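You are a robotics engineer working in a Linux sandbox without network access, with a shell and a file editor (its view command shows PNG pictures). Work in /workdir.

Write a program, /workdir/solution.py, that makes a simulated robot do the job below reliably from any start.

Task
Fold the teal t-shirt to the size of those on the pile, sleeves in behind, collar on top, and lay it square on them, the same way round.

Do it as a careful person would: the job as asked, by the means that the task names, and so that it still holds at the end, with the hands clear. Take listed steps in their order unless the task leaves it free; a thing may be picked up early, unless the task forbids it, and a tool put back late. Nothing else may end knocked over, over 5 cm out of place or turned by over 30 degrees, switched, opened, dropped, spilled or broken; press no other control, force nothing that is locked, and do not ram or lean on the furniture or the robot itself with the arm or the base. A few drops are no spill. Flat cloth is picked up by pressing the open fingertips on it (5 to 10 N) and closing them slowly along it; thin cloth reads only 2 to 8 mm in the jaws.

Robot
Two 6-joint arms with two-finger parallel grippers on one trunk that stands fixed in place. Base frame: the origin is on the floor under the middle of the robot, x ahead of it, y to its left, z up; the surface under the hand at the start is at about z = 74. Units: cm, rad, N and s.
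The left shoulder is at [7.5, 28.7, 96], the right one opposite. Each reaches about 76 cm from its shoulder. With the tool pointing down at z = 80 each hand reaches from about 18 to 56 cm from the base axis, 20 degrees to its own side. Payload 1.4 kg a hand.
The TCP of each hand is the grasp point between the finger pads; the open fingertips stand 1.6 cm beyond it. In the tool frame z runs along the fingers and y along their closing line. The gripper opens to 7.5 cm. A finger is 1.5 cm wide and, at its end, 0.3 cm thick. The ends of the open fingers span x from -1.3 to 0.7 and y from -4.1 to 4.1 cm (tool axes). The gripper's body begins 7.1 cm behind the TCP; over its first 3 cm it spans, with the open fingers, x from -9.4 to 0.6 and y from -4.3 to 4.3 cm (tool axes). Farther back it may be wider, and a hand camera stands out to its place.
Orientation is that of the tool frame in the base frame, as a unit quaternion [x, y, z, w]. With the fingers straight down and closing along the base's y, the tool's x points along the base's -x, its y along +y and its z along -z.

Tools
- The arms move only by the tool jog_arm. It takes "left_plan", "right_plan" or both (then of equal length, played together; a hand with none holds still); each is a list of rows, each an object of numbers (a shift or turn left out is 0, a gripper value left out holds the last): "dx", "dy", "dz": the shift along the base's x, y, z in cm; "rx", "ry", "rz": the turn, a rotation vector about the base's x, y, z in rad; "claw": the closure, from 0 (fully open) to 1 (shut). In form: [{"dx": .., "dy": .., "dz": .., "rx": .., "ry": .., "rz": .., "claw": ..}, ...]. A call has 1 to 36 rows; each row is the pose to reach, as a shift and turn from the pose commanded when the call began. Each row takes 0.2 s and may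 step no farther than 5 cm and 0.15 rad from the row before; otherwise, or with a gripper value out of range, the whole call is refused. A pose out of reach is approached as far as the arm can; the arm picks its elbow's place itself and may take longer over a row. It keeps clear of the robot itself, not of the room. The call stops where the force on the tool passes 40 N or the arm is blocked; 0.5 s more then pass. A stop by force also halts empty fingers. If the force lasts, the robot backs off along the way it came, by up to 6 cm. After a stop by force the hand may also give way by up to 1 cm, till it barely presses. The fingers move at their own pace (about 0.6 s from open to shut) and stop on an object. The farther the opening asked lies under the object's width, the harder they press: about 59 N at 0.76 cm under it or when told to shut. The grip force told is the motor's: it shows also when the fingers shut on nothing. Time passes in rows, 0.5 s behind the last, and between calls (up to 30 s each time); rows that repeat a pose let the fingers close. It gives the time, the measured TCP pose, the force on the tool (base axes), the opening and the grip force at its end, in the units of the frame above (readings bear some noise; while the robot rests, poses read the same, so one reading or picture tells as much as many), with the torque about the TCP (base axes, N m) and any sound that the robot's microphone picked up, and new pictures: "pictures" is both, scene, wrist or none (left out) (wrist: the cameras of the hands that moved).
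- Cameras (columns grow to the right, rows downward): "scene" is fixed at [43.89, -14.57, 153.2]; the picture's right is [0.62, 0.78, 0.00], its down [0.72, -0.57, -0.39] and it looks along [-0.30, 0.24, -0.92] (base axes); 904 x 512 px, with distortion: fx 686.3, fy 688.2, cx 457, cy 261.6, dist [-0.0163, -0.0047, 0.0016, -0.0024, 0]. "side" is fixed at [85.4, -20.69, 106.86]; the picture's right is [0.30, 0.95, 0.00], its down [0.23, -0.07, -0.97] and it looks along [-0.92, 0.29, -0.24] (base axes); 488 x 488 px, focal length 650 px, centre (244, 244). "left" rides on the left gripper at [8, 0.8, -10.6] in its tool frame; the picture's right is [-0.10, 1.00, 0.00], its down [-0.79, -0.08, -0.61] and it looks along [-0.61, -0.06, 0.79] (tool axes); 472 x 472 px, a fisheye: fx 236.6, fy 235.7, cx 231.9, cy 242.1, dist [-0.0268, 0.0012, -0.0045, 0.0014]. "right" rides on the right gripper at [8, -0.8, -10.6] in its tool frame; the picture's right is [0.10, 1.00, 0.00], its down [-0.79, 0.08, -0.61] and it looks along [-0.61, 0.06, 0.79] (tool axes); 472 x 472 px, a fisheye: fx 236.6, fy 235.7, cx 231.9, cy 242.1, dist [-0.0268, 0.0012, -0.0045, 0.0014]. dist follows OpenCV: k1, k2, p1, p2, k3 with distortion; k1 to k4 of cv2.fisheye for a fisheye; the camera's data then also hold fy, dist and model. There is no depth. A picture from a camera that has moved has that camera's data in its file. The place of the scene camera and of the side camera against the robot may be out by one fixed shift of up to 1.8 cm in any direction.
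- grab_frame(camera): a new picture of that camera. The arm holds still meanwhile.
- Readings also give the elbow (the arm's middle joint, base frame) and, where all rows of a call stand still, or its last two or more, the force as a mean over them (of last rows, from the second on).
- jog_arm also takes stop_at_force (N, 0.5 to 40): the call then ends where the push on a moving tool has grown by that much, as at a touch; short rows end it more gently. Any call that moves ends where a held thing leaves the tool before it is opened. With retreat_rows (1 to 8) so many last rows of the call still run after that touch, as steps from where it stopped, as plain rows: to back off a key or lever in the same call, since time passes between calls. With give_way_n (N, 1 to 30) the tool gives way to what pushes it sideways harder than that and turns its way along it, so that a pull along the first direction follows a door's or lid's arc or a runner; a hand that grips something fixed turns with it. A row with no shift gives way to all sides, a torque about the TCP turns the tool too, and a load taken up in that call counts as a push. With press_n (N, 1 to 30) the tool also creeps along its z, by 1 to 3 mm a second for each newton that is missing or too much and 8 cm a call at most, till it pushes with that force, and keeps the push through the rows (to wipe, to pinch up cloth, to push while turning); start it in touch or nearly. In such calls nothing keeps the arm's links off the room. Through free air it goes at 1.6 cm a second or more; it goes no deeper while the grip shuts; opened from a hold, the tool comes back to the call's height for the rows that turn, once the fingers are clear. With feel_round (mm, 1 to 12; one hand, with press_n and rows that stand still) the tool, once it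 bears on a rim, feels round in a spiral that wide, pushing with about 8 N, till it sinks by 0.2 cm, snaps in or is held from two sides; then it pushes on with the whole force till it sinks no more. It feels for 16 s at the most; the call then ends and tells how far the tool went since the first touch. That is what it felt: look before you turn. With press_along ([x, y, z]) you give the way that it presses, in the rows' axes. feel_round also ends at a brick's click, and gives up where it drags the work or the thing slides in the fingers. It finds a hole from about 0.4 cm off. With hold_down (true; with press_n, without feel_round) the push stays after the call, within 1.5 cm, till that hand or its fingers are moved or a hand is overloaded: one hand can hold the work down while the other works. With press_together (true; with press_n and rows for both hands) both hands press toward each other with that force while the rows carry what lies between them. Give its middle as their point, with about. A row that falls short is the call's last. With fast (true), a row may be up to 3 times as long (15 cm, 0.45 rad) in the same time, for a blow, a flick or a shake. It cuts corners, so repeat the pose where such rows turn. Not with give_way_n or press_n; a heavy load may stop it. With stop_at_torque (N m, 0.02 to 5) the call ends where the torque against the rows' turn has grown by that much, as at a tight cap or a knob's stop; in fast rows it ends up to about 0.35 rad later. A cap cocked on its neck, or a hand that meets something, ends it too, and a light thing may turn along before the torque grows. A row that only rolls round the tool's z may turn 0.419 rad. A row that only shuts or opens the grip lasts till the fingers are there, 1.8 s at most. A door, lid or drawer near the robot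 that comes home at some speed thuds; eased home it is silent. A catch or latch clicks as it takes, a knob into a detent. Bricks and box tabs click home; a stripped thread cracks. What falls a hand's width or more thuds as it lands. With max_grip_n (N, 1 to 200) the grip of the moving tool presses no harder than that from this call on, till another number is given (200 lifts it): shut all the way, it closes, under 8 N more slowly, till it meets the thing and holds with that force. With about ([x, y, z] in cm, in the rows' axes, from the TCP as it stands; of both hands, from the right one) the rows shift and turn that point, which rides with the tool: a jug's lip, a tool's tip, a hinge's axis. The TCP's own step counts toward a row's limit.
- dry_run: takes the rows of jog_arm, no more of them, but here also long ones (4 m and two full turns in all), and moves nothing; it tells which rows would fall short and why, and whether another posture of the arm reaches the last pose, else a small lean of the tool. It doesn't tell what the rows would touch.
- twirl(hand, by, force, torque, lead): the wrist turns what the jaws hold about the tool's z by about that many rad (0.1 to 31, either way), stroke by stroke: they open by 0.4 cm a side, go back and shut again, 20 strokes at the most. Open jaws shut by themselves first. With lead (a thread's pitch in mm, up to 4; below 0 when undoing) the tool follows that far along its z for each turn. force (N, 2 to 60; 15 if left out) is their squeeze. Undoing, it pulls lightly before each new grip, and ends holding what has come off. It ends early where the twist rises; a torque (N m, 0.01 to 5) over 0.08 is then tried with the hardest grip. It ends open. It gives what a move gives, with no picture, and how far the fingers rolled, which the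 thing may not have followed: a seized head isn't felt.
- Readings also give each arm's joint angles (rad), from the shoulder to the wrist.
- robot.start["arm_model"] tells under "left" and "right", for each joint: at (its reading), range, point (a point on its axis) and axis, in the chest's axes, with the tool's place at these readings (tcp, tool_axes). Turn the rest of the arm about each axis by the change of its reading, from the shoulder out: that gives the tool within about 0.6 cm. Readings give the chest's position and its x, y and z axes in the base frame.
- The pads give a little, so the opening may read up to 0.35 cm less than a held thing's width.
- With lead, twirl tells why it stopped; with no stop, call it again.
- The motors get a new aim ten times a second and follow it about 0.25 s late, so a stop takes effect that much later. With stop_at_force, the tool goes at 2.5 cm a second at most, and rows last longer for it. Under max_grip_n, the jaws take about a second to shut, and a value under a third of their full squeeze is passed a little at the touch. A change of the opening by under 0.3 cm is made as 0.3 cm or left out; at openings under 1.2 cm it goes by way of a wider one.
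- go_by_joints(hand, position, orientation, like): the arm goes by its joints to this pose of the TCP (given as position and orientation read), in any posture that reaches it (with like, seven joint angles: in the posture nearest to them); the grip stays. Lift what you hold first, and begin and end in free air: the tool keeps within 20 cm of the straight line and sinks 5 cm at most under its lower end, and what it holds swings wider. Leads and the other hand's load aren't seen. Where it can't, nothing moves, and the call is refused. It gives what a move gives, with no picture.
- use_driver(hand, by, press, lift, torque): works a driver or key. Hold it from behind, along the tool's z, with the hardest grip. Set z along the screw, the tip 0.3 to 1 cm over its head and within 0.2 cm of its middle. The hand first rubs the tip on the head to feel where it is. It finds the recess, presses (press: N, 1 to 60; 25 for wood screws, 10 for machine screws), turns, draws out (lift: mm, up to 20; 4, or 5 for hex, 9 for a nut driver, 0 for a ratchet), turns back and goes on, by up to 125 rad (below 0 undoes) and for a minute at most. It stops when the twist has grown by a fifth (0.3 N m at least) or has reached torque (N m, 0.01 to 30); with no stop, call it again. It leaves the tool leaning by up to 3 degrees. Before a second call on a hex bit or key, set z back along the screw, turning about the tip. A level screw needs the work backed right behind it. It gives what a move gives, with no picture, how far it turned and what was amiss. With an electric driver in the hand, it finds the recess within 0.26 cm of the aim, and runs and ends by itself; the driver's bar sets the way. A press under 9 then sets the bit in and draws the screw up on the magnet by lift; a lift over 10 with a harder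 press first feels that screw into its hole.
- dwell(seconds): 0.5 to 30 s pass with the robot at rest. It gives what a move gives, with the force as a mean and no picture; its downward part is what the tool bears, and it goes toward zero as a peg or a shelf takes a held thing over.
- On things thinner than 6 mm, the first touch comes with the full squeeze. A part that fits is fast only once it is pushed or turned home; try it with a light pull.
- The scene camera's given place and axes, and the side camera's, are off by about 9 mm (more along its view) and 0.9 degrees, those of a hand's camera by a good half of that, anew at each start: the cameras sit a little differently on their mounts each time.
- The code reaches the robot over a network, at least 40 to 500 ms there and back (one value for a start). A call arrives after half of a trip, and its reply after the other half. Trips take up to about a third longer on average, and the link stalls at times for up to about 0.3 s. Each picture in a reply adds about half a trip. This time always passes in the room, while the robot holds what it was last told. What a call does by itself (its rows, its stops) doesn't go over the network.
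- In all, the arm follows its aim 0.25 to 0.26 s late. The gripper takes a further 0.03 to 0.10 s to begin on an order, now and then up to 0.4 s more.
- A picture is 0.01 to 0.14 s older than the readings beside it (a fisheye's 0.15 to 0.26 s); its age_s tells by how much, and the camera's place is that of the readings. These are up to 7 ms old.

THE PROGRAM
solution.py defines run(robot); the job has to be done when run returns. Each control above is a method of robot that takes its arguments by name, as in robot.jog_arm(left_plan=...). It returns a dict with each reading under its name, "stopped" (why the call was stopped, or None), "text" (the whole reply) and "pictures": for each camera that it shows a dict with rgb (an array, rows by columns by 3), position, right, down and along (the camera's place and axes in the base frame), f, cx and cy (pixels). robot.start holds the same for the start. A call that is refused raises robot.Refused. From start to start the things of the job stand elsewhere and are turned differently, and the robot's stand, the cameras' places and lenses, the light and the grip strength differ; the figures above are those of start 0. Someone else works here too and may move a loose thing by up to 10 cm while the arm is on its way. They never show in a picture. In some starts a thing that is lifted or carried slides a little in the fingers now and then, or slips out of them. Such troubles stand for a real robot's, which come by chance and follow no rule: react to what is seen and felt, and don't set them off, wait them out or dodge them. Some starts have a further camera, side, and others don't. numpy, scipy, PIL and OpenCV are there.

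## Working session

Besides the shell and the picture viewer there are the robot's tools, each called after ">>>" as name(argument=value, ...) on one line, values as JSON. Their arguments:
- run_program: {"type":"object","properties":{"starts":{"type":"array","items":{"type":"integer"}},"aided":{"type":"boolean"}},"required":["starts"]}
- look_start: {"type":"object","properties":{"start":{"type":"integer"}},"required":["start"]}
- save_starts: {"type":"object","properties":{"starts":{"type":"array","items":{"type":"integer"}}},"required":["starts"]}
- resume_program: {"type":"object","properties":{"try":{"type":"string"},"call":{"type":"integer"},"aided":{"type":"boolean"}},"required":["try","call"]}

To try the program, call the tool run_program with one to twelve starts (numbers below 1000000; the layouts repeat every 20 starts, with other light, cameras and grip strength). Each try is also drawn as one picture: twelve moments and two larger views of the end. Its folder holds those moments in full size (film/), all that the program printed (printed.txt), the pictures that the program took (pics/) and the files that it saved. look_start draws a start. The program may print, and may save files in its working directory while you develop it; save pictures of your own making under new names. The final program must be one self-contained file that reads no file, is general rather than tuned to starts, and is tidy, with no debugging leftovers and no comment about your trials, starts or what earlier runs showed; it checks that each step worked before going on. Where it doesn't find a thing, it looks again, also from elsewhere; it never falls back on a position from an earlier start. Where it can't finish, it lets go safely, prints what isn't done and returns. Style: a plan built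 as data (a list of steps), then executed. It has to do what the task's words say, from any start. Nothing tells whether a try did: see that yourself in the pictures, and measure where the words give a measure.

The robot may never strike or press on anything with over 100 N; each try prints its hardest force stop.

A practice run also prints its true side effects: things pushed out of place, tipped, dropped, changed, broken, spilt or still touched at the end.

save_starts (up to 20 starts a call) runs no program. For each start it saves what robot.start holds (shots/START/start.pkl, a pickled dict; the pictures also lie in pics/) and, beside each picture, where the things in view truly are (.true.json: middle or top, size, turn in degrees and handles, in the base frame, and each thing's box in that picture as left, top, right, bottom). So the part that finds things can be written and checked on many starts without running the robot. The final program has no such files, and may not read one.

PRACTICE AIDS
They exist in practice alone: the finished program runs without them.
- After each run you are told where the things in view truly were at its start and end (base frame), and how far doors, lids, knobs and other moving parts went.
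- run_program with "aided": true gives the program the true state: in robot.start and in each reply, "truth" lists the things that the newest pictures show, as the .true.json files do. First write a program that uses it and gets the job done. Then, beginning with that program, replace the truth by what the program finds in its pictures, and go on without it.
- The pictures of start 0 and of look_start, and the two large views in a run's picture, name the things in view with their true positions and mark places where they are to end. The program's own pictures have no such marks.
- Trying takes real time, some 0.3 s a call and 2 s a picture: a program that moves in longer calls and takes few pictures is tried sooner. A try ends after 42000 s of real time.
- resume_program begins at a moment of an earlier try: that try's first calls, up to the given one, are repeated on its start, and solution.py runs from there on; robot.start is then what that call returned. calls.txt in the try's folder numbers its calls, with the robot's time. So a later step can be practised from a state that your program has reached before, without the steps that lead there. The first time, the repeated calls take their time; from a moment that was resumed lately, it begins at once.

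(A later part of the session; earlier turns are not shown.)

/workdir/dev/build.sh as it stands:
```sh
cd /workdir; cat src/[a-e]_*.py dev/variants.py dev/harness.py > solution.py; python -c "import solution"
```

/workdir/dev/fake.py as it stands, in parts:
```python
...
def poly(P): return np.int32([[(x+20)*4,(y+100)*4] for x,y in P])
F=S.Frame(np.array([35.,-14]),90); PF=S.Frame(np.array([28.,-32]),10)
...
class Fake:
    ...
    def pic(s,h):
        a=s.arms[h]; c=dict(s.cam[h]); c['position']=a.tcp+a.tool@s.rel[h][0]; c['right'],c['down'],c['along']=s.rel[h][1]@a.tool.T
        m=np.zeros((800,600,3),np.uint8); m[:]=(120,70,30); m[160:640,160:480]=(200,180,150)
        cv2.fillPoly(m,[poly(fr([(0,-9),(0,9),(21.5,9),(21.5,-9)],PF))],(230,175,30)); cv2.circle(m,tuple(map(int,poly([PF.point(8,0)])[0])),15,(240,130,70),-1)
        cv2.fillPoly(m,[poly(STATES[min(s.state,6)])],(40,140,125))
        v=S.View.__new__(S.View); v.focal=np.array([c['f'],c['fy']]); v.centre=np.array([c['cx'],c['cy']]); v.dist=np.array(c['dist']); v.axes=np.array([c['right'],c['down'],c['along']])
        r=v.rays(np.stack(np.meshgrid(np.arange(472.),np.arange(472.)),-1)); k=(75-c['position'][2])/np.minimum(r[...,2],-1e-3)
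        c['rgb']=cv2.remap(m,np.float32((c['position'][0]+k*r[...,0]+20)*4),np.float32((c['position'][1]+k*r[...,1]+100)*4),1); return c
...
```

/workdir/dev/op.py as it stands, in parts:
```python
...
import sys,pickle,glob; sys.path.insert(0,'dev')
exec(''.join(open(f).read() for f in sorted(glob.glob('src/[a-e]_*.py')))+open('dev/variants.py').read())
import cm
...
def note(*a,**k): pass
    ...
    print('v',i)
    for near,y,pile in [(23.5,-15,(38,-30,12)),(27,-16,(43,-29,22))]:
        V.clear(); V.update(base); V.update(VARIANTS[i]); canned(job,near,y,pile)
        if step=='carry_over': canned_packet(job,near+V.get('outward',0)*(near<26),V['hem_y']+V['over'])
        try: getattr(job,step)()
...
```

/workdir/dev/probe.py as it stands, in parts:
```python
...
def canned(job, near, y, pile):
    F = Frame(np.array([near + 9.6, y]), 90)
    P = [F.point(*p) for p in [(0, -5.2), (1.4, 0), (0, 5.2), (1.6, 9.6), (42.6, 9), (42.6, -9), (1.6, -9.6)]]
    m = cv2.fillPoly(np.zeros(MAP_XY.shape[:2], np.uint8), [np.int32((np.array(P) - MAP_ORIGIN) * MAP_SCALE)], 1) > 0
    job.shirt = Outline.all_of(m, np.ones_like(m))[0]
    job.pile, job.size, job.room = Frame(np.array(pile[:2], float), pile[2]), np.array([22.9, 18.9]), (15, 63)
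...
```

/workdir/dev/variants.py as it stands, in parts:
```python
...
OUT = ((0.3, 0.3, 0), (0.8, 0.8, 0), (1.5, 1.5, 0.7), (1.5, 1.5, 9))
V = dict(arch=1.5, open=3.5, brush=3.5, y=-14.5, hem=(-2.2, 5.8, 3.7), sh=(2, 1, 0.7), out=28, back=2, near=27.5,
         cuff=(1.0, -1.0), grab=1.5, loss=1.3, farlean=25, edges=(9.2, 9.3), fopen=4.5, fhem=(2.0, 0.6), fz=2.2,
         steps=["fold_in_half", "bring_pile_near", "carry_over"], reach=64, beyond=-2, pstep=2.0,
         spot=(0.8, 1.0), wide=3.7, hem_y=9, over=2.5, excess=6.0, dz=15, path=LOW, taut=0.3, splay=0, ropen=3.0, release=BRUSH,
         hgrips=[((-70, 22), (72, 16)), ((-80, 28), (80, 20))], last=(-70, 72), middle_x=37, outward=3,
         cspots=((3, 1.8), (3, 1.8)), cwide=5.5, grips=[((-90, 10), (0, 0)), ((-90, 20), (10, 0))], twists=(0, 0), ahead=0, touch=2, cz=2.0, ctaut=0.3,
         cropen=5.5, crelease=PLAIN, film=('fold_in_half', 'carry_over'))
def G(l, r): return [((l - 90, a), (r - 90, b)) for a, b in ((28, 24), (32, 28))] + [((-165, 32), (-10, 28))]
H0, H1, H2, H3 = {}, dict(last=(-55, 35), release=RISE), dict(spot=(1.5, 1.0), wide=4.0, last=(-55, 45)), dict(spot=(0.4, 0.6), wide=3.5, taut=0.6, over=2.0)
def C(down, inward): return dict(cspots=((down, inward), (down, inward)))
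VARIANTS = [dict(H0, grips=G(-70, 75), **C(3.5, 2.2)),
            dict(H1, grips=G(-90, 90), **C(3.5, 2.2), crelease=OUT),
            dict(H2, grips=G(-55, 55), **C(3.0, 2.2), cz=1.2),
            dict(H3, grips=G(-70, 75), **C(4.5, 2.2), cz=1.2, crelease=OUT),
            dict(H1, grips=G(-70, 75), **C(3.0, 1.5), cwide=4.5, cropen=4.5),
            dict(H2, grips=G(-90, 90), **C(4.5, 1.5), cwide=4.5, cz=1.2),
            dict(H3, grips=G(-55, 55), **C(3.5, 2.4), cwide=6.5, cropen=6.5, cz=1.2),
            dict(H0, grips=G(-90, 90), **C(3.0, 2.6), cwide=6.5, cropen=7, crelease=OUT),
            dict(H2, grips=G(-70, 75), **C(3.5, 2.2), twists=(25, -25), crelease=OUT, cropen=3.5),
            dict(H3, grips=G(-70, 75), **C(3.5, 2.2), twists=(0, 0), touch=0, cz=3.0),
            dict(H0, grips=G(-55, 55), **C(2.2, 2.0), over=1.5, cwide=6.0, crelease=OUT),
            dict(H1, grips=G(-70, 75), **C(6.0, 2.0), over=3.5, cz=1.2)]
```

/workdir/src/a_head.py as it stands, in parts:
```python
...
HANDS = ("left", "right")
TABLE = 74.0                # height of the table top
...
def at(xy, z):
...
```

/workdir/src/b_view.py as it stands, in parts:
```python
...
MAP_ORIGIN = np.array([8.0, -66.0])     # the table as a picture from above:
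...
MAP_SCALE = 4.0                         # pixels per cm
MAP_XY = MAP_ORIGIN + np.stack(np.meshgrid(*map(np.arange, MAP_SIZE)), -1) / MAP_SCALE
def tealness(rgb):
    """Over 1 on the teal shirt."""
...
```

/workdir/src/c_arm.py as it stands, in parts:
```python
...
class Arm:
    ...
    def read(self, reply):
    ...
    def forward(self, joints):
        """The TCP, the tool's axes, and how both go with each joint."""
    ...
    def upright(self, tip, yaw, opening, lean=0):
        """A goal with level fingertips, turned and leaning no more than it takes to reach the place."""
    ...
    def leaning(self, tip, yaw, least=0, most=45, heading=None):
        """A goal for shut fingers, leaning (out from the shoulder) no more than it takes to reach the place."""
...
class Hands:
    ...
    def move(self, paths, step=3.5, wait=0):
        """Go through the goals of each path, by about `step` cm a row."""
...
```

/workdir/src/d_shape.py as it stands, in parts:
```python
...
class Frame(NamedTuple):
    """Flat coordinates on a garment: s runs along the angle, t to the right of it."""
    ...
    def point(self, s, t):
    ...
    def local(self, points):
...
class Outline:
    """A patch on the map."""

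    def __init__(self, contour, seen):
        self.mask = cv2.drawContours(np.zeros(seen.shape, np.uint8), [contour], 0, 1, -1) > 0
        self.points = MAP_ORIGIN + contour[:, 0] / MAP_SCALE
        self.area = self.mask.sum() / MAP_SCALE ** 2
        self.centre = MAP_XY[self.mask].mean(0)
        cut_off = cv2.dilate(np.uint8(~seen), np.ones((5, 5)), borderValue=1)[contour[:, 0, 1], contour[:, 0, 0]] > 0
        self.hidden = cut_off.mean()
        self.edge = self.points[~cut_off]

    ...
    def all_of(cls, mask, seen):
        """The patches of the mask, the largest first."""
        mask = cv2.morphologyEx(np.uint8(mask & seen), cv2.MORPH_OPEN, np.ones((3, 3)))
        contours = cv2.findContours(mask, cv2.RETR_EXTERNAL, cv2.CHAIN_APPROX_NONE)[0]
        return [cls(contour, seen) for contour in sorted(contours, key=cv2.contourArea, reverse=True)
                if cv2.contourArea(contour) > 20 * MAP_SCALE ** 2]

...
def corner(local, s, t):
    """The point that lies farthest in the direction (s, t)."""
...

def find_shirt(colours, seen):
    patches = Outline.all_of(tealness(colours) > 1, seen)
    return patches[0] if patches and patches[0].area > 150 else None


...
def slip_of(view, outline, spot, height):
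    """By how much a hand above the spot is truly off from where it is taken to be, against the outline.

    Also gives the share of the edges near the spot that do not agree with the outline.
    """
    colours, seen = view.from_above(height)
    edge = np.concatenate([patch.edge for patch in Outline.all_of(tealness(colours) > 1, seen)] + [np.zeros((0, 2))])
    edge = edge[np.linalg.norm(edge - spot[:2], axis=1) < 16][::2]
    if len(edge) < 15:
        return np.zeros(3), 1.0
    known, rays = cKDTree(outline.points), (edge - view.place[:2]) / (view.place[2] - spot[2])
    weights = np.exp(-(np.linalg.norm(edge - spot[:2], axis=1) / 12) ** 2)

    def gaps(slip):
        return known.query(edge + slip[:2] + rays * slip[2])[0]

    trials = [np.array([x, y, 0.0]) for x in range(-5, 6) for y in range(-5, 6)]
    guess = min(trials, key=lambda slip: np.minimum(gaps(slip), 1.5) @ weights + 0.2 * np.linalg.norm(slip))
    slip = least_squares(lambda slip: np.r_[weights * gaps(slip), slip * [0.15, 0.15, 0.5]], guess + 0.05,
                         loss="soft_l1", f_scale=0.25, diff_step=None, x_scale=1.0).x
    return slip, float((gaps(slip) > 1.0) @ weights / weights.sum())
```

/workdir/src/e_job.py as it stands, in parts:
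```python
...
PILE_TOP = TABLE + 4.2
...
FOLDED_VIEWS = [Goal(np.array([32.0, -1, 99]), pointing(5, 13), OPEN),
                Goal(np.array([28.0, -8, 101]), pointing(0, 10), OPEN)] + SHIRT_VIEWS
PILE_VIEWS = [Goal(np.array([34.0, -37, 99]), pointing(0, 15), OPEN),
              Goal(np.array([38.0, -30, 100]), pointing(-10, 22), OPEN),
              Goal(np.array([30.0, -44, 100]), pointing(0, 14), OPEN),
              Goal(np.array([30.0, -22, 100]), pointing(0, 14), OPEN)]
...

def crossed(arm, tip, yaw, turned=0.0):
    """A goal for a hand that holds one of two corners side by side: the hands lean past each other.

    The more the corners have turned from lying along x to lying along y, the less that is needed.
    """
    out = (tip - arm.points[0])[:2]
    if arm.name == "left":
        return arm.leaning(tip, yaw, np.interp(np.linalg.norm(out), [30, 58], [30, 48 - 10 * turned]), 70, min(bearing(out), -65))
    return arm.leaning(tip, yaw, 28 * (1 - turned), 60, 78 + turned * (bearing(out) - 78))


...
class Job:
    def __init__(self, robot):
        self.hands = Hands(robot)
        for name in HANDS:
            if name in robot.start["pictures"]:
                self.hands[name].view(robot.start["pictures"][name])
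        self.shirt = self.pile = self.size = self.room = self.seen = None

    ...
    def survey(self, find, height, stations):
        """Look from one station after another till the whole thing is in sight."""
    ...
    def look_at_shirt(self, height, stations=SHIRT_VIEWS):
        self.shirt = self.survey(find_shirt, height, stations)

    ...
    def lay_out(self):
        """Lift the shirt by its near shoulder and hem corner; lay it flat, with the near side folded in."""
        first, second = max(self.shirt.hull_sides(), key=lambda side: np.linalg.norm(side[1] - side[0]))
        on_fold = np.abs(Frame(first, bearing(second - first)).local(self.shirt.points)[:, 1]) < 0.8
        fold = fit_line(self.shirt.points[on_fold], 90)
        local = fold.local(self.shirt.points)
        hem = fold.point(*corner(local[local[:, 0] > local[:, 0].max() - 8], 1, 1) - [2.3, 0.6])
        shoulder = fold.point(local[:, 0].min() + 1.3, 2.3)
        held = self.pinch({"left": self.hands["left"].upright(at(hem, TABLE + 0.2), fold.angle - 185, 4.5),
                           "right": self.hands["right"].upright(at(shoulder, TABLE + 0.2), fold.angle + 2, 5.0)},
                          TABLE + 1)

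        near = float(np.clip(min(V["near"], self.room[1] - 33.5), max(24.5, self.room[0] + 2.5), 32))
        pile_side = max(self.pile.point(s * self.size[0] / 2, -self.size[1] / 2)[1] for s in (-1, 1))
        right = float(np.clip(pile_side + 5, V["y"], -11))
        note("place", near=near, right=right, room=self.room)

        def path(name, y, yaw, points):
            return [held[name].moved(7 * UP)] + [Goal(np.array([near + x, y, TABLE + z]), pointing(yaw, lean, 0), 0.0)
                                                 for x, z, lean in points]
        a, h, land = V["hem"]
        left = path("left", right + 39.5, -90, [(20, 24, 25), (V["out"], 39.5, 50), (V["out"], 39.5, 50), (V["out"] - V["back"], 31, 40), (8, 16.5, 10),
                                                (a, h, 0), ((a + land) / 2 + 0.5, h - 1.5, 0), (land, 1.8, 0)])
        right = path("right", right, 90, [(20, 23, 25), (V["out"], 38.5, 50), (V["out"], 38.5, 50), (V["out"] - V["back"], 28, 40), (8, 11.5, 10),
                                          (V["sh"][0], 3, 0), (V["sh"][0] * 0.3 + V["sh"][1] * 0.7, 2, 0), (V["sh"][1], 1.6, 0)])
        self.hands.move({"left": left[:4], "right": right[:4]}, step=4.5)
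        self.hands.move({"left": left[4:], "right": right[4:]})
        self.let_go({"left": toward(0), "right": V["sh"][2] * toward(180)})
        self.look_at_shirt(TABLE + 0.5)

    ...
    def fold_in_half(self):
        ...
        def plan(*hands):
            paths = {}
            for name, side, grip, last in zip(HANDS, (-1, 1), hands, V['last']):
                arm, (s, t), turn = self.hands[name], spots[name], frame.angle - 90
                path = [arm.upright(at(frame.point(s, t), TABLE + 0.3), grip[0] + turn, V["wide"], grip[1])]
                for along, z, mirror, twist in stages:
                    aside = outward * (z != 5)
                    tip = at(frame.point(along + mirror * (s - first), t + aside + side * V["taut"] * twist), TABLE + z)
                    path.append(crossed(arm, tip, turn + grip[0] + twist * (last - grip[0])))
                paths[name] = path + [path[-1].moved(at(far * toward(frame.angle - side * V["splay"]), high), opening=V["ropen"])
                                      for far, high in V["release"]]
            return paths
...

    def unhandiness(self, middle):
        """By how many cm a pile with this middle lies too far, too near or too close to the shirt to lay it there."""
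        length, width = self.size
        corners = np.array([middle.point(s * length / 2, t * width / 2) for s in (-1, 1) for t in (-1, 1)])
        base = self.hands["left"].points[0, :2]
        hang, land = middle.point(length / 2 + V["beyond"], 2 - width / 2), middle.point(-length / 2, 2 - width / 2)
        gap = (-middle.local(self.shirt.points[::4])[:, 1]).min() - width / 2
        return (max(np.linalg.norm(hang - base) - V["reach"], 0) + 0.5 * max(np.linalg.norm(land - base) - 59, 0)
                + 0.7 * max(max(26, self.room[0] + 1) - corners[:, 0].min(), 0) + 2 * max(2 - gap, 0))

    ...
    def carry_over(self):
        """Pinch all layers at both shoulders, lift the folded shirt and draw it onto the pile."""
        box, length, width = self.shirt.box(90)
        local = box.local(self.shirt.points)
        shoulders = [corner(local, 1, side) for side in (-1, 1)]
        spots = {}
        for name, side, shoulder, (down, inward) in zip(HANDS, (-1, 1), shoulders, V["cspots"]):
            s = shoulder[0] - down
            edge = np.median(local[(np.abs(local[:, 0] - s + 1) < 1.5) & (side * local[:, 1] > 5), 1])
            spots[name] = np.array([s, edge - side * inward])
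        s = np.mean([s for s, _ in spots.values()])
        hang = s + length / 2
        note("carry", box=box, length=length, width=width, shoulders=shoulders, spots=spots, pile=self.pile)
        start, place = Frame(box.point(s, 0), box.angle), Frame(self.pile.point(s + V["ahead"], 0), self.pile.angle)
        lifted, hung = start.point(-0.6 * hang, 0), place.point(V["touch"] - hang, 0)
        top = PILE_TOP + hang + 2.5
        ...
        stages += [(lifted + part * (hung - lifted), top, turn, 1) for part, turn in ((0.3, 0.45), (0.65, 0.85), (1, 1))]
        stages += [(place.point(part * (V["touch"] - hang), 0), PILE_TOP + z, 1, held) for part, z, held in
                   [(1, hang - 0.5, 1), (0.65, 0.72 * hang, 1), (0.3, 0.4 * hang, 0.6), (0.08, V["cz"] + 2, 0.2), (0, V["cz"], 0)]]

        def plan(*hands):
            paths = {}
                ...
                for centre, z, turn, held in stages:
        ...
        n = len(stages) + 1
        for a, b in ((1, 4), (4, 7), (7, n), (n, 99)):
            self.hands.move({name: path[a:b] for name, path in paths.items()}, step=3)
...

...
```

View /workdir/view/m.jpg

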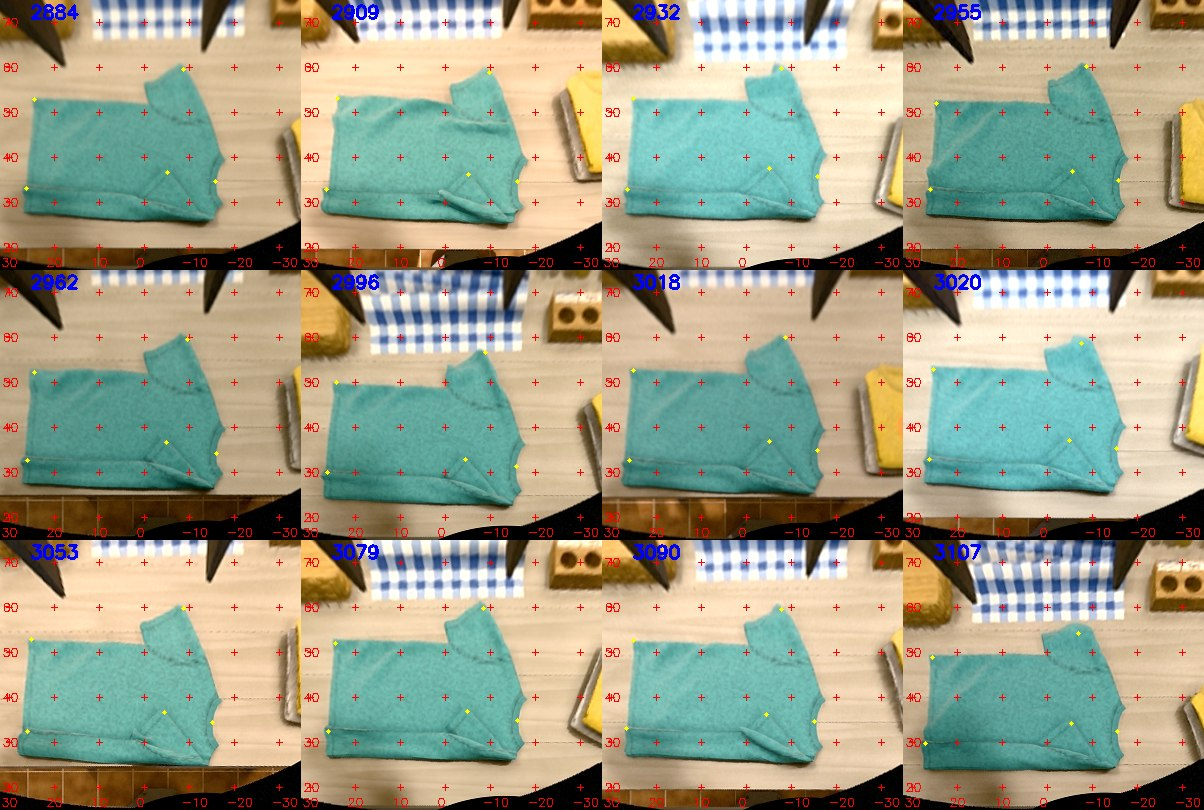

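```bash
cd /workdir; python3 - <<'E'
import re
p='src/d_shape.py'; s=open(p).read()
s=s.replace('''    def __init__(self, contour, seen):
        self.mask = cv2.drawContours(np.zeros(seen.shape, np.uint8), [contour], 0, 1, -1) > 0
''','''    def __init__(self, contour, mask, seen):
        self.mask = cv2.drawContours(np.zeros(seen.shape, np.uint8), [contour], 0, 1, -1) > 0
        holes = cv2.findContours(np.uint8(self.mask & (mask == 0)), cv2.RETR_EXTERNAL, cv2.CHAIN_APPROX_NONE)[0]
        hole = max(holes, key=cv2.contourArea, default=np.zeros((0, 1, 2), np.int32))
        self.print = MAP_ORIGIN + hole[:, 0] / MAP_SCALE
''')
s=s.replace("return [cls(contour, seen) for contour","return [cls(contour, mask, seen) for contour")
s=s.replace("known, rays = cKDTree(outline.points), (edge","known, rays = cKDTree(np.r_[outline.points, outline.print]), (edge")
s=s.replace('''guess + 0.05,
                         loss="soft_l1", f_scale=0.25, diff_step=None, x_scale=1.0).x''','''guess + 0.05,
                         bounds=([-6, -6, -1.5], [6, 6, 1.5]), loss="soft_l1", f_scale=0.25).x''')
open(p,'w').write(s)

p='src/e_job.py'; s=open(p).read()
s=s.replace('''near = float(np.clip(min(V["near"], self.room[1] - 33.5), max(24.5, self.room[0] + 2.5), 32))''','''near = float(np.clip(min(V["near"], self.room[1] - 33.5), max(26.7, self.room[0] + 3.7), 32))''')
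s=s.replace('''        self.shirt = self.survey(find_shirt, height, stations)''','''        self.shirt = self.survey(lambda colours, seen: find_shirt(colours, seen, self.room[1]), height, stations)''')
s=s.replace('''self.shirt = self.pile = self.size = self.room = self.seen = None''','''self.shirt = self.pile = self.size = self.seen = None
        self.room = -np.inf, np.inf''')
s=s.replace('''def crossed(arm, tip, yaw, turned=0.0):''','''def crossed(arm, tip, yaw, turned=0.0, more=0.0):''')
s=s.replace('''np.interp(np.linalg.norm(out), [30, 58], [30, 48 - 10 * turned]), 70,''','''more + np.interp(np.linalg.norm(out), [30, 58], [30, 48 - 10 * turned]), 70,''')
s=s.replace('''return arm.leaning(tip, yaw, 28 * (1 - turned), 60,''','''return arm.leaning(tip, yaw, more + 28 * (1 - turned), 60,''')
s=s.replace('''for name, side, grip, last in zip(HANDS, (-1, 1), hands, V['last']):''','''for name, side, grip, last, more in zip(HANDS, (-1, 1), hands, V['last'], V["more"]):''')
s=s.replace('''turn + grip[0] + twist * (last - grip[0])))''','''turn + grip[0] + twist * (last - grip[0]), 0, twist * more))''')
s=s.replace('''    def unhandiness(self, middle):''','''    def smooth_collar(self):
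        """Where the collar has stayed folded back, stroke it forward."""
        for _ in range(2):
            box, length, _ = self.shirt.box(90)
            mark = box.local(self.shirt.print)
            note("collar", length=length, chest=length / 2 - mark[:, 0].min())
            if length / 2 - mark[:, 0].min() > 14:
                return
            name, yaw, lean, z, wide = V["stroke"]
            start = mark[:, 0].min()
            path = [self.hands[name].upright(at(box.point(start + s, 0), TABLE + z + up), box.angle + yaw, wide, lean)
                    for s, up in ((0, 8), (0.5, 1.5), (2, 0), (9, 0), (15, -0.3), (18, 0), (18.5, 9))]
            if name == "left":
                self.hands.move({"left": path[:1], "right": [PILE_VIEWS[3]]}, step=4.5)
            for a, b in ((0, 3), (3, 4), (4, 7)):
                self.hands.move({name: path[a:b]}, step=2.5)
            self.look_at_shirt(TABLE + 1.5, FOLDED_VIEWS)

    def unhandiness(self, middle):''')
s=s.replace('''        shoulders = [corner(local, 1, side) for side in (-1, 1)]
        spots = {}
        for name, side, shoulder, (down, inward) in zip(HANDS, (-1, 1), shoulders, V["cspots"]):
            s = shoulder[0] - down
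''','''        spots, whole = {}, max(length, 21)
        for name, side, (down, inward) in zip(HANDS, (-1, 1), V["cspots"]):
            s = V["both"] - whole - down - length / 2
''')
s=s.replace("shoulders=shoulders, ","")
s=s.replace('''Frame(self.pile.point(s + V["ahead"], 0), self.pile.angle)''','''Frame(self.pile.point(hang - whole / 2 + V["ahead"], 0), self.pile.angle)''')
s=s.replace('''        stages += [(place.point(part * (V["touch"] - hang), 0), PILE_TOP + z, 1, held) for part, z, held in
                   [(1, hang - 0.5, 1), (0.65, 0.72 * hang, 1), (0.3, 0.4 * hang, 0.6), (0.08, V["cz"] + 2, 0.2), (0, V["cz"], 0)]]
''','''        stages += [(place.point(part * (V["touch"] - hang), 0), PILE_TOP + z, 1, held) for part, z, held in
                   [(1, hang - 0.5, 1), (0.65, 0.75 * hang, 1), (0.3, 0.5 * hang, 0.6)]]
        stages += [(place.point(s, 0), PILE_TOP + z, 1, held) for s, z, held in V["cend"]]
''')
s=s.replace("for a, b in ((1, 4), (4, 7), (7, n), (n, 99)):","for a, b in ((1, 4), (4, 7), (7, 10), (10, n), (n, 99)):")
open(p,'w').write(s)
p='src/d_shape.py'; s=open(p).read()
s=s.replace('''def find_shirt(colours, seen):
    patches = Outline.all_of(tealness(colours) > 1, seen)''','''def find_shirt(colours, seen, farthest):
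    patches = Outline.all_of((tealness(colours) > 1) & (MAP_XY[..., 0] < farthest + 3.5), seen)''')
open(p,'w').write(s)

p='dev/variants.py'; s=open(p).read()
s=s[:s.index('def G(l, r)')]
s=s.replace('steps=["fold_in_half", "bring_pile_near"','steps=["fold_in_half", "smooth_collar", "bring_pile_near"').replace("film=('fold_in_half', 'carry_over')","film=('fold_in_half', 'smooth_collar', 'carry_over')").replace("near=27.5","near=28")
s+='''def G(l, r): return [((l - 90, a), (r - 90, b)) for a, b in ((28, 24), (32, 28))] + [((-165, 32), (-10, 28))]
def C(down, inward): return dict(cspots=((down, inward), (down, inward)))
MID = [(0.15, 16.5, 0), (0.5, 11.0, 0.5), (0.84, 5.5, 1)]
HIGH = [(0.15, 16.5, 0.2), (0.45, 11.5, 0.7), (0.72, 8.0, 1)]
ON = ((1, -0.3), (2.5, -0.8), (4.5, -1.0), (6, 0), (6, 6))
FLAT = [(-1.5, 4.5, 0.2), (0, 2.0, 0)]
DOWN = [(0, 5.5, 0.2), (0, 2.0, 0)]
BACK = [(2.0, 6.0, 0.2), (1.5, 3.5, 0), (0, 2.0, 0)]
V.update(spot=(0.6, 0.8), wide=3.6, taut=0.5, over=0.8, more=(0, 0), both=39.6, cend=FLAT, touch=-1, grips=G(-70, 75), stroke=("right", -10, 25, 2.3, 7.0), **C(1.5, 2.0))
PITCH = dict(more=(25, -13), hgrips=[((-70, 20), (72, 24)), ((-80, 28), (80, 20))])
H = [dict(PITCH), dict(path=MID, release=ON), dict(path=HIGH, release=ON), dict(PITCH, path=MID, release=ON),
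     dict(PITCH, last=(-60, 15)), dict(PITCH, last=(-60, 25), path=MID, release=ON)]
S = [dict(stroke=("right", -10, 25, 2.3, 7.0)), dict(stroke=("left", -180, 0, 2.3, 7.0)), dict(stroke=("right", -10, 35, 3.0, 7.0))]
VARIANTS = [dict(H[0], **S[0]),
            dict(H[1], **S[1], cend=DOWN, crelease=OUT),
            dict(H[2], **S[2], cend=BACK),
            dict(H[3], **S[0], grips=G(-90, 90), crelease=OUT, touch=-3),
            dict(H[4], **S[1], grips=G(-55, 55), cend=DOWN, touch=1),
            dict(H[5], **S[2], cwide=4.5, cropen=4.5, **C(1.5, 1.5), cend=DOWN),
            dict(H[0], **S[1], cwide=6.5, cropen=6.5, **C(1.5, 2.5), cend=DOWN, ctaut=1.0),
            dict(H[1], **S[2], **C(0.5, 2.0), grips=G(-55, 55), crelease=OUT),
            dict(H[2], **S[0], **C(2.5, 2.0), cend=BACK, crelease=OUT, touch=-3),
            dict(H[3], **S[1], **C(0.8, 1.2), cwide=4.0, cropen=3.5, crelease=OUT, cend=DOWN, touch=1),
            dict(H[4], **S[2], twists=(25, -25), crelease=OUT, cropen=3.5, cend=DOWN),
            dict(H[5], **S[0], grips=G(-90, 90), **C(1.0, 2.0), cend=BACK, ctaut=1.0)]
'''
open(p,'w').write(s)
E
sed -i 's/job.shirt = Outline.all_of(m, np.ones_like(m))\[0\]/job.shirt = Outline.all_of(m, np.ones_like(m))[0]/' dev/probe.py
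sed -i "s/for near,y,pile in \[(23.5,-15,(38,-30,12)),(27,-16,(43,-29,22))\]/for near,y,pile in [(25.5,-16,(38,-30,12)),(27.3,-16,(43,-29,22))]/; s/V\['hem_y'\]+V\['over'\]/V['hem_y']+5/" dev/op.py
sh dev/build.sh; python3 dev/op.py fold_in_half 0,1,2,3,4,5 1 v;  python3 dev/op.py carry_over all 1
```

```text
v 0
    ((-70, 20), (72, 24)) arm 3.7@0 body -0.4@11 4 4 4 6 7 7 3 1 1 0 0 -0 0 L [20, 42, 48, 43, 39, 43, 51, 55, 55] R [24, 28, 28, 28, 28, 24, 17, 25, 25]
    ((-70, 20), (72, 24)) arm 3.9@0 body -0.5@11 4 5 5 6 7 7 4 1 1 0 -0 -1 0 L [20, 42, 48, 43, 39, 43, 52, 55, 55] R [24, 28, 28, 28, 28, 24, 22, 25, 25]
v 1
    ((-70, 22), (72, 16)) arm 4.4@0 body 3.8@1 4 4 4 6 7 7 6 6 6 6 6 7 L [22, 42, 48, 43, 39, 35, 32, 32] R [16, 28, 28, 28, 28, 28, 28, 28]
    ((-70, 22), (72, 16)) arm 4.6@0 body 5.5@1 5 5 5 6 7 7 6 6 6 6 6 7 L [22, 42, 48, 43, 39, 35, 32, 32] R [16, 28, 28, 28, 28, 28, 28, 28]
v 2
    ((-70, 22), (72, 16)) arm 4.4@0 body 3.8@1 4 4 4 6 7 7 6 6 6 6 7 8 L [22, 42, 48, 43, 39, 36, 33, 33] R [16, 28, 28, 28, 28, 28, 28, 28]
    ((-70, 22), (72, 16)) arm 4.6@0 body 5.5@1 5 5 5 6 7 7 6 6 6 6 6 8 L [22, 42, 48, 43, 39, 36, 33, 33] R [16, 28, 28, 28, 28, 28, 28, 28]
v 3
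    ((-70, 20), (72, 24)) arm 3.7@0 body -0.6@10 4 4 4 6 7 6 2 2 1 -0 -1 1 L [20, 42, 48, 43, 39, 48, 57, 57] R [24, 28, 28, 28, 28, 21, 20, 20]
    ((-70, 20), (72, 24)) arm 3.9@0 body -0.7@10 4 5 5 6 7 6 2 2 1 -0 -1 1 L [20, 42, 48, 43, 39, 48, 57, 57] R [24, 28, 28, 28, 28, 21, 20, 20]
v 4
    ((-70, 20), (72, 24)) arm 3.7@0 body 0.1@11 4 4 4 6 7 6 2 1 1 1 1 0 1 L [20, 42, 48, 43, 39, 43, 51, 55, 55] R [24, 28, 28, 28, 28, 24, 22, 25, 25]
    ((-70, 20), (72, 24)) arm 3.9@0 body 0.1@11 4 5 5 6 7 6 4 1 1 1 0 0 1 L [20, 42, 48, 43, 39, 43, 52, 55, 55] R [24, 28, 28, 28, 28, 24, 22, 25, 25]
v 5
    ((-70, 20), (72, 24)) arm 3.7@0 body -0.0@10 4 4 4 6 7 5 3 2 1 0 -0 1 L [20, 42, 48, 43, 39, 48, 57, 57] R [24, 28, 28, 28, 28, 21, 25, 25]
    ((-70, 20), (72, 24)) arm 3.9@0 body -0.1@10 4 5 5 6 7 5 3 2 1 0 -0 1 L [20, 42, 48, 43, 39, 48, 57, 57] R [24, 28, 28, 28, 28, 21, 25, 25]
v 0
    ((-160, 28), (-15, 24)) arm 3.3@0 body 4.5@7
    ((-160, 28), (-15, 24)) arm 3.3@7 body 7.6@1
v 1
    ((-160, 28), (-15, 24)) arm 3.3@0 body 4.5@7
    ((-160, 28), (-15, 24)) arm 3.3@7 body 7.6@1
v 2
    ((-160, 28), (-15, 24)) arm 3.3@0 body 4.5@7
    ((-160, 28), (-15, 24)) arm 3.3@7 body 7.6@1
v 3
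    ((-180, 28), (0, 24)) arm 2.0@7 body 4.0@7
    ((-180, 28), (0, 24)) arm 3.1@6 body 6.3@7
v 4
    ((-145, 28), (-35, 24)) arm 2.6@0 body 5.8@0
    ((-145, 28), (-35, 24)) arm 2.9@0 body 4.6@0
v 5
    ((-160, 28), (-15, 24)) arm 4.0@6 body 4.7@7
    ((-160, 28), (-15, 24)) arm 3.6@7 body 7.1@1
v 6
    ((-160, 28), (-15, 24)) arm 2.7@0 body 4.4@7
    ((-160, 28), (-15, 24)) arm 2.5@0 body 8.1@1
v 7
    ((-145, 28), (-35, 24)) arm 2.4@0 body 5.0@7
    ((-145, 28), (-35, 24)) arm 2.9@0 body 4.6@0
v 8
    ((-160, 28), (-15, 24)) arm 2.4@6 body 2.8@7
    ((-160, 28), (-15, 24)) arm 2.6@7 body 6.2@7
v 9
    ((-160, 28), (-15, 24)) arm 4.9@0 body 6.5@7
    ((-160, 28), (-15, 24)) arm 4.5@7 body 6.9@1
v 10
    ((-160, 28), (-15, 24)) arm 3.1@7 body 5.5@7
    ((-160, 28), (-15, 24)) arm 3.3@0 body 7.6@1
v 11
    ((-180, 28), (0, 24)) arm 3.5@7 body 5.8@7
    ((-180, 28), (0, 24)) arm 3.8@7 body 7.0@1
```

```bash
cd /workdir; sed -i 's/70, min(bearing(out), -65))/70, min(bearing(out), -65 - 1.1 * more))/' src/e_job.py; sh dev/build.sh; python3 dev/op.py fold_in_half 0,3,4,5 1 v; python3 dev/fake.py 3120 1500 | cut -c1-200
```

```text
v 0
    ((-70, 20), (72, 24)) arm 3.7@0 body 3.8@1 4 4 4 6 7 7 6 7 7 7 7 7 7 L [20, 42, 48, 43, 39, 43, 51, 55, 55] R [24, 28, 28, 28, 28, 24, 17, 25, 25]
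    ((-70, 20), (72, 24)) arm 3.9@0 body 5.5@1 4 5 5 6 7 7 7 7 7 7 7 7 7 L [20, 42, 48, 43, 39, 43, 52, 55, 55] R [24, 28, 28, 28, 28, 24, 22, 25, 25]
v 3
    ((-70, 20), (72, 24)) arm 3.7@0 body 3.8@1 4 4 4 6 7 7 7 7 7 7 7 6 L [20, 42, 48, 43, 39, 48, 57, 57] R [24, 28, 28, 28, 28, 21, 20, 20]
    ((-70, 20), (72, 24)) arm 3.9@0 body 5.5@1 4 5 5 6 7 7 7 7 7 7 7 7 L [20, 42, 48, 43, 39, 48, 57, 57] R [24, 28, 28, 28, 28, 21, 20, 20]
v 4
    ((-70, 20), (72, 24)) arm 3.7@0 body 3.8@1 4 4 4 6 7 7 5 7 7 7 7 7 7 L [20, 42, 48, 43, 39, 43, 51, 55, 55] R [24, 28, 28, 28, 28, 24, 22, 25, 25]
    ((-70, 20), (72, 24)) arm 3.9@0 body 5.5@1 4 5 5 6 7 7 7 7 7 7 7 7 7 L [20, 42, 48, 43, 39, 43, 52, 55, 55] R [24, 28, 28, 28, 28, 24, 22, 25, 25]
v 5
    ((-70, 20), (72, 24)) arm 3.7@0 body 3.8@1 4 4 4 6 7 7 7 7 7 7 7 7 L [20, 42, 48, 43, 39, 48, 57, 57] R [24, 28, 28, 28, 28, 21, 25, 25]
    ((-70, 20), (72, 24)) arm 3.9@0 body 5.5@1 4 5 5 6 7 7 7 7 7 7 7 7 L [20, 42, 48, 43, 39, 48, 57, 57] R [24, 28, 28, 28, 28, 21, 25, 25]
ValueError: zero-size array to reduction operation minimum which has no identity
ove/jog t=62.7 real=2 stop=None | l n=9 p=[28.81, 8.55, 78.03] F=[0, 0, 0] w=0.3 g=0 | r n=9 p=[46.31, 7.03, 78.42] F=[0, 0, 0] w=0.3 g=0
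  # miss {'left': [0.38, -0.15, 0.11], 'right': [0.28, 0.23, 0.08]}
34 jog_arm fold_in_half/move/jog t=65.1 real=2 stop=None | l n=8 p=[28.82, 11.14, 86.94] F=[0, 0, 0] w=3.0 g=0 | r n=8 p=[46.06, 9.33, 85.89] F=[0, 0, 0] w=3.0 g=0
  # miss {'left': [0.39, -0.12, 0.07], 'right': [0.02, 0.01, -1.45]}
35 jog_arm fold_in_half/look_at_shirt/survey/move/jog t=68.5 real=2 stop=None | l n=13 p=[33.0, 36.11, 94.59] F=[0, 0, 0] w=7.5 g=0 | r n=13 p=[31.83, -0.77, 100.57] F=[0, 0, 0] w=7.5 g=0
  # miss {'left': [0.04, 0.01, -0.0], 'right': [0.1, 0.11, -0.0]}
36 grab_frame fold_in_half/look_at_shirt/survey/view t=68.8 real=2 stop=None
Traceback (most recent call last):
  File "/workdir/solution.py", line 1076, in run
    _run(Recorder(robot))
    ~~~~^^^^^^^^^^^^^^^^^
  File "/workdir/solution.py", line 973, in run
    getattr(job, step)()
    ~~~~~~~~~~~~~~~~~~^^
  File "/workdir/solution.py", line 851, in smooth_collar
    note("collar", length=length, chest=length / 2 - mark[:, 0].min())
                                                     ~~~~~~~~~~~~~~^^
ValueError: zero-size array to reduction operation minimum which has no identity
```

```bash
cd /workdir; sed -i 's/more=(25, -13)/more=(20, -13)/' dev/variants.py; python3 - <<'E'
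p='dev/fake.py'; s=open(p).read()
s=s.replace("""(40,140,125))
""","""(40,140,125))
        if s.state==3: cv2.circle(m,tuple(map(int,poly([F.point(12.5+3*(s.t<70),0)])[0])),14,(240,130,70),-1)
""")
open(p,'w').write(s)
E
sh dev/build.sh; for n in 3120 3140 3160; do python3 dev/fake.py $n 100000 | grep -v "^[0-9]\|# miss\|# sunk\|# dry\|variant\|# held\|# slip" | cut -c1-200 | tail -12; done
```

```text
  # pile {'pile': [[37.74, -30.39], 7.94], 'size': [21.54, 17.97]}
  # place {'near': 28.0, 'right': -14.5, 'room': [19.25, 82.75]}
  # flat {'frame': [[35.02, -16.15], 90.08], 'hem': [43.12, 16.54], 'cuff': [9.61, 25.99]}
  # half {'frame': [[34.76, -15.94], 89.86], 'spots': {'left': [2.77, -8.71], 'right': [2.81, 8.69]}, 'hem': 42.94, 'drag': 18.0, 'land': 22.95}
  # chosen {'choice': [[-70, 20], [72, 24]]}
  # collar {'length': 21.5, 'chest': 12.5}
  # collar {'length': 21.5, 'chest': 15.5}
  # pile {'pile': [[37.77, -30.03], 8.78], 'size': [21.68, 18.03]}
  # handy {'now': [[37.77, -30.03], 8.78], 'bad': 1.27, 'end': [[37.54, -28.04], 4.78], 'then': 0.13}
  # carry {'box': [[34.5, -0.25], 90.0], 'length': 21.5, 'width': 18.5, 'spots': {'left': [5.85, -7.25], 'right': [5.85, 7.25]}, 'pile': [[37.77, -30.03], 8.78]}
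  # chosen {'choice': [[-160, 28], [-15, 24]]}

  # pile {'pile': [[37.74, -30.39], 7.94], 'size': [21.54, 17.97]}
  # place {'near': 28.0, 'right': -14.5, 'room': [19.25, 82.75]}
  # flat {'frame': [[35.02, -16.15], 90.08], 'hem': [43.12, 16.54], 'cuff': [9.61, 25.99]}
  # half {'frame': [[34.76, -15.94], 89.86], 'spots': {'left': [2.77, -8.71], 'right': [2.81, 8.69]}, 'hem': 42.94, 'drag': 18.0, 'land': 22.95}
  # chosen {'choice': [[-70, 22], [72, 16]]}
  # collar {'length': 21.25, 'chest': 12.5}
  # collar {'length': 21.48, 'chest': 15.48}
  # pile {'pile': [[37.74, -30.02], 9.22], 'size': [21.71, 18.01]}
  # handy {'now': [[37.74, -30.02], 9.22], 'bad': 1.24, 'end': [[37.49, -28.03], 5.22], 'then': 0.11}
  # carry {'box': [[34.5, -0.26], 90.0], 'length': 21.48, 'width': 18.5, 'spots': {'left': [5.88, -7.25], 'right': [5.88, 7.25]}, 'pile': [[37.74, -30.02], 9.22]}
  # chosen {'choice': [[-160, 28], [-15, 24]]}

  # pile {'pile': [[37.74, -30.39], 7.94], 'size': [21.54, 17.97]}
  # place {'near': 28.0, 'right': -14.5, 'room': [19.25, 82.75]}
  # flat {'frame': [[35.02, -16.15], 90.08], 'hem': [43.12, 16.54], 'cuff': [9.61, 25.99]}
  # half {'frame': [[34.76, -15.94], 89.86], 'spots': {'left': [2.77, -8.71], 'right': [2.81, 8.69]}, 'hem': 42.94, 'drag': 18.0, 'land': 22.95}
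  # chosen {'choice': [[-70, 22], [72, 16]]}
  # collar {'length': 21.25, 'chest': 12.5}
  # collar {'length': 21.25, 'chest': 15.25}
  # pile {'pile': [[37.74, -30.05], 8.84], 'size': [21.67, 18.02]}
  # handy {'now': [[37.74, -30.05], 8.84], 'bad': 1.29, 'end': [[37.51, -28.07], 4.84], 'then': 0.14}
  # carry {'box': [[34.5, -0.37], 90.0], 'length': 21.25, 'width': 18.5, 'spots': {'left': [6.23, -7.25], 'right': [6.23, 7.25]}, 'pile': [[37.74, -30.05], 8.84]}
  # chosen {'choice': [[-160, 28], [-15, 24]]}
```

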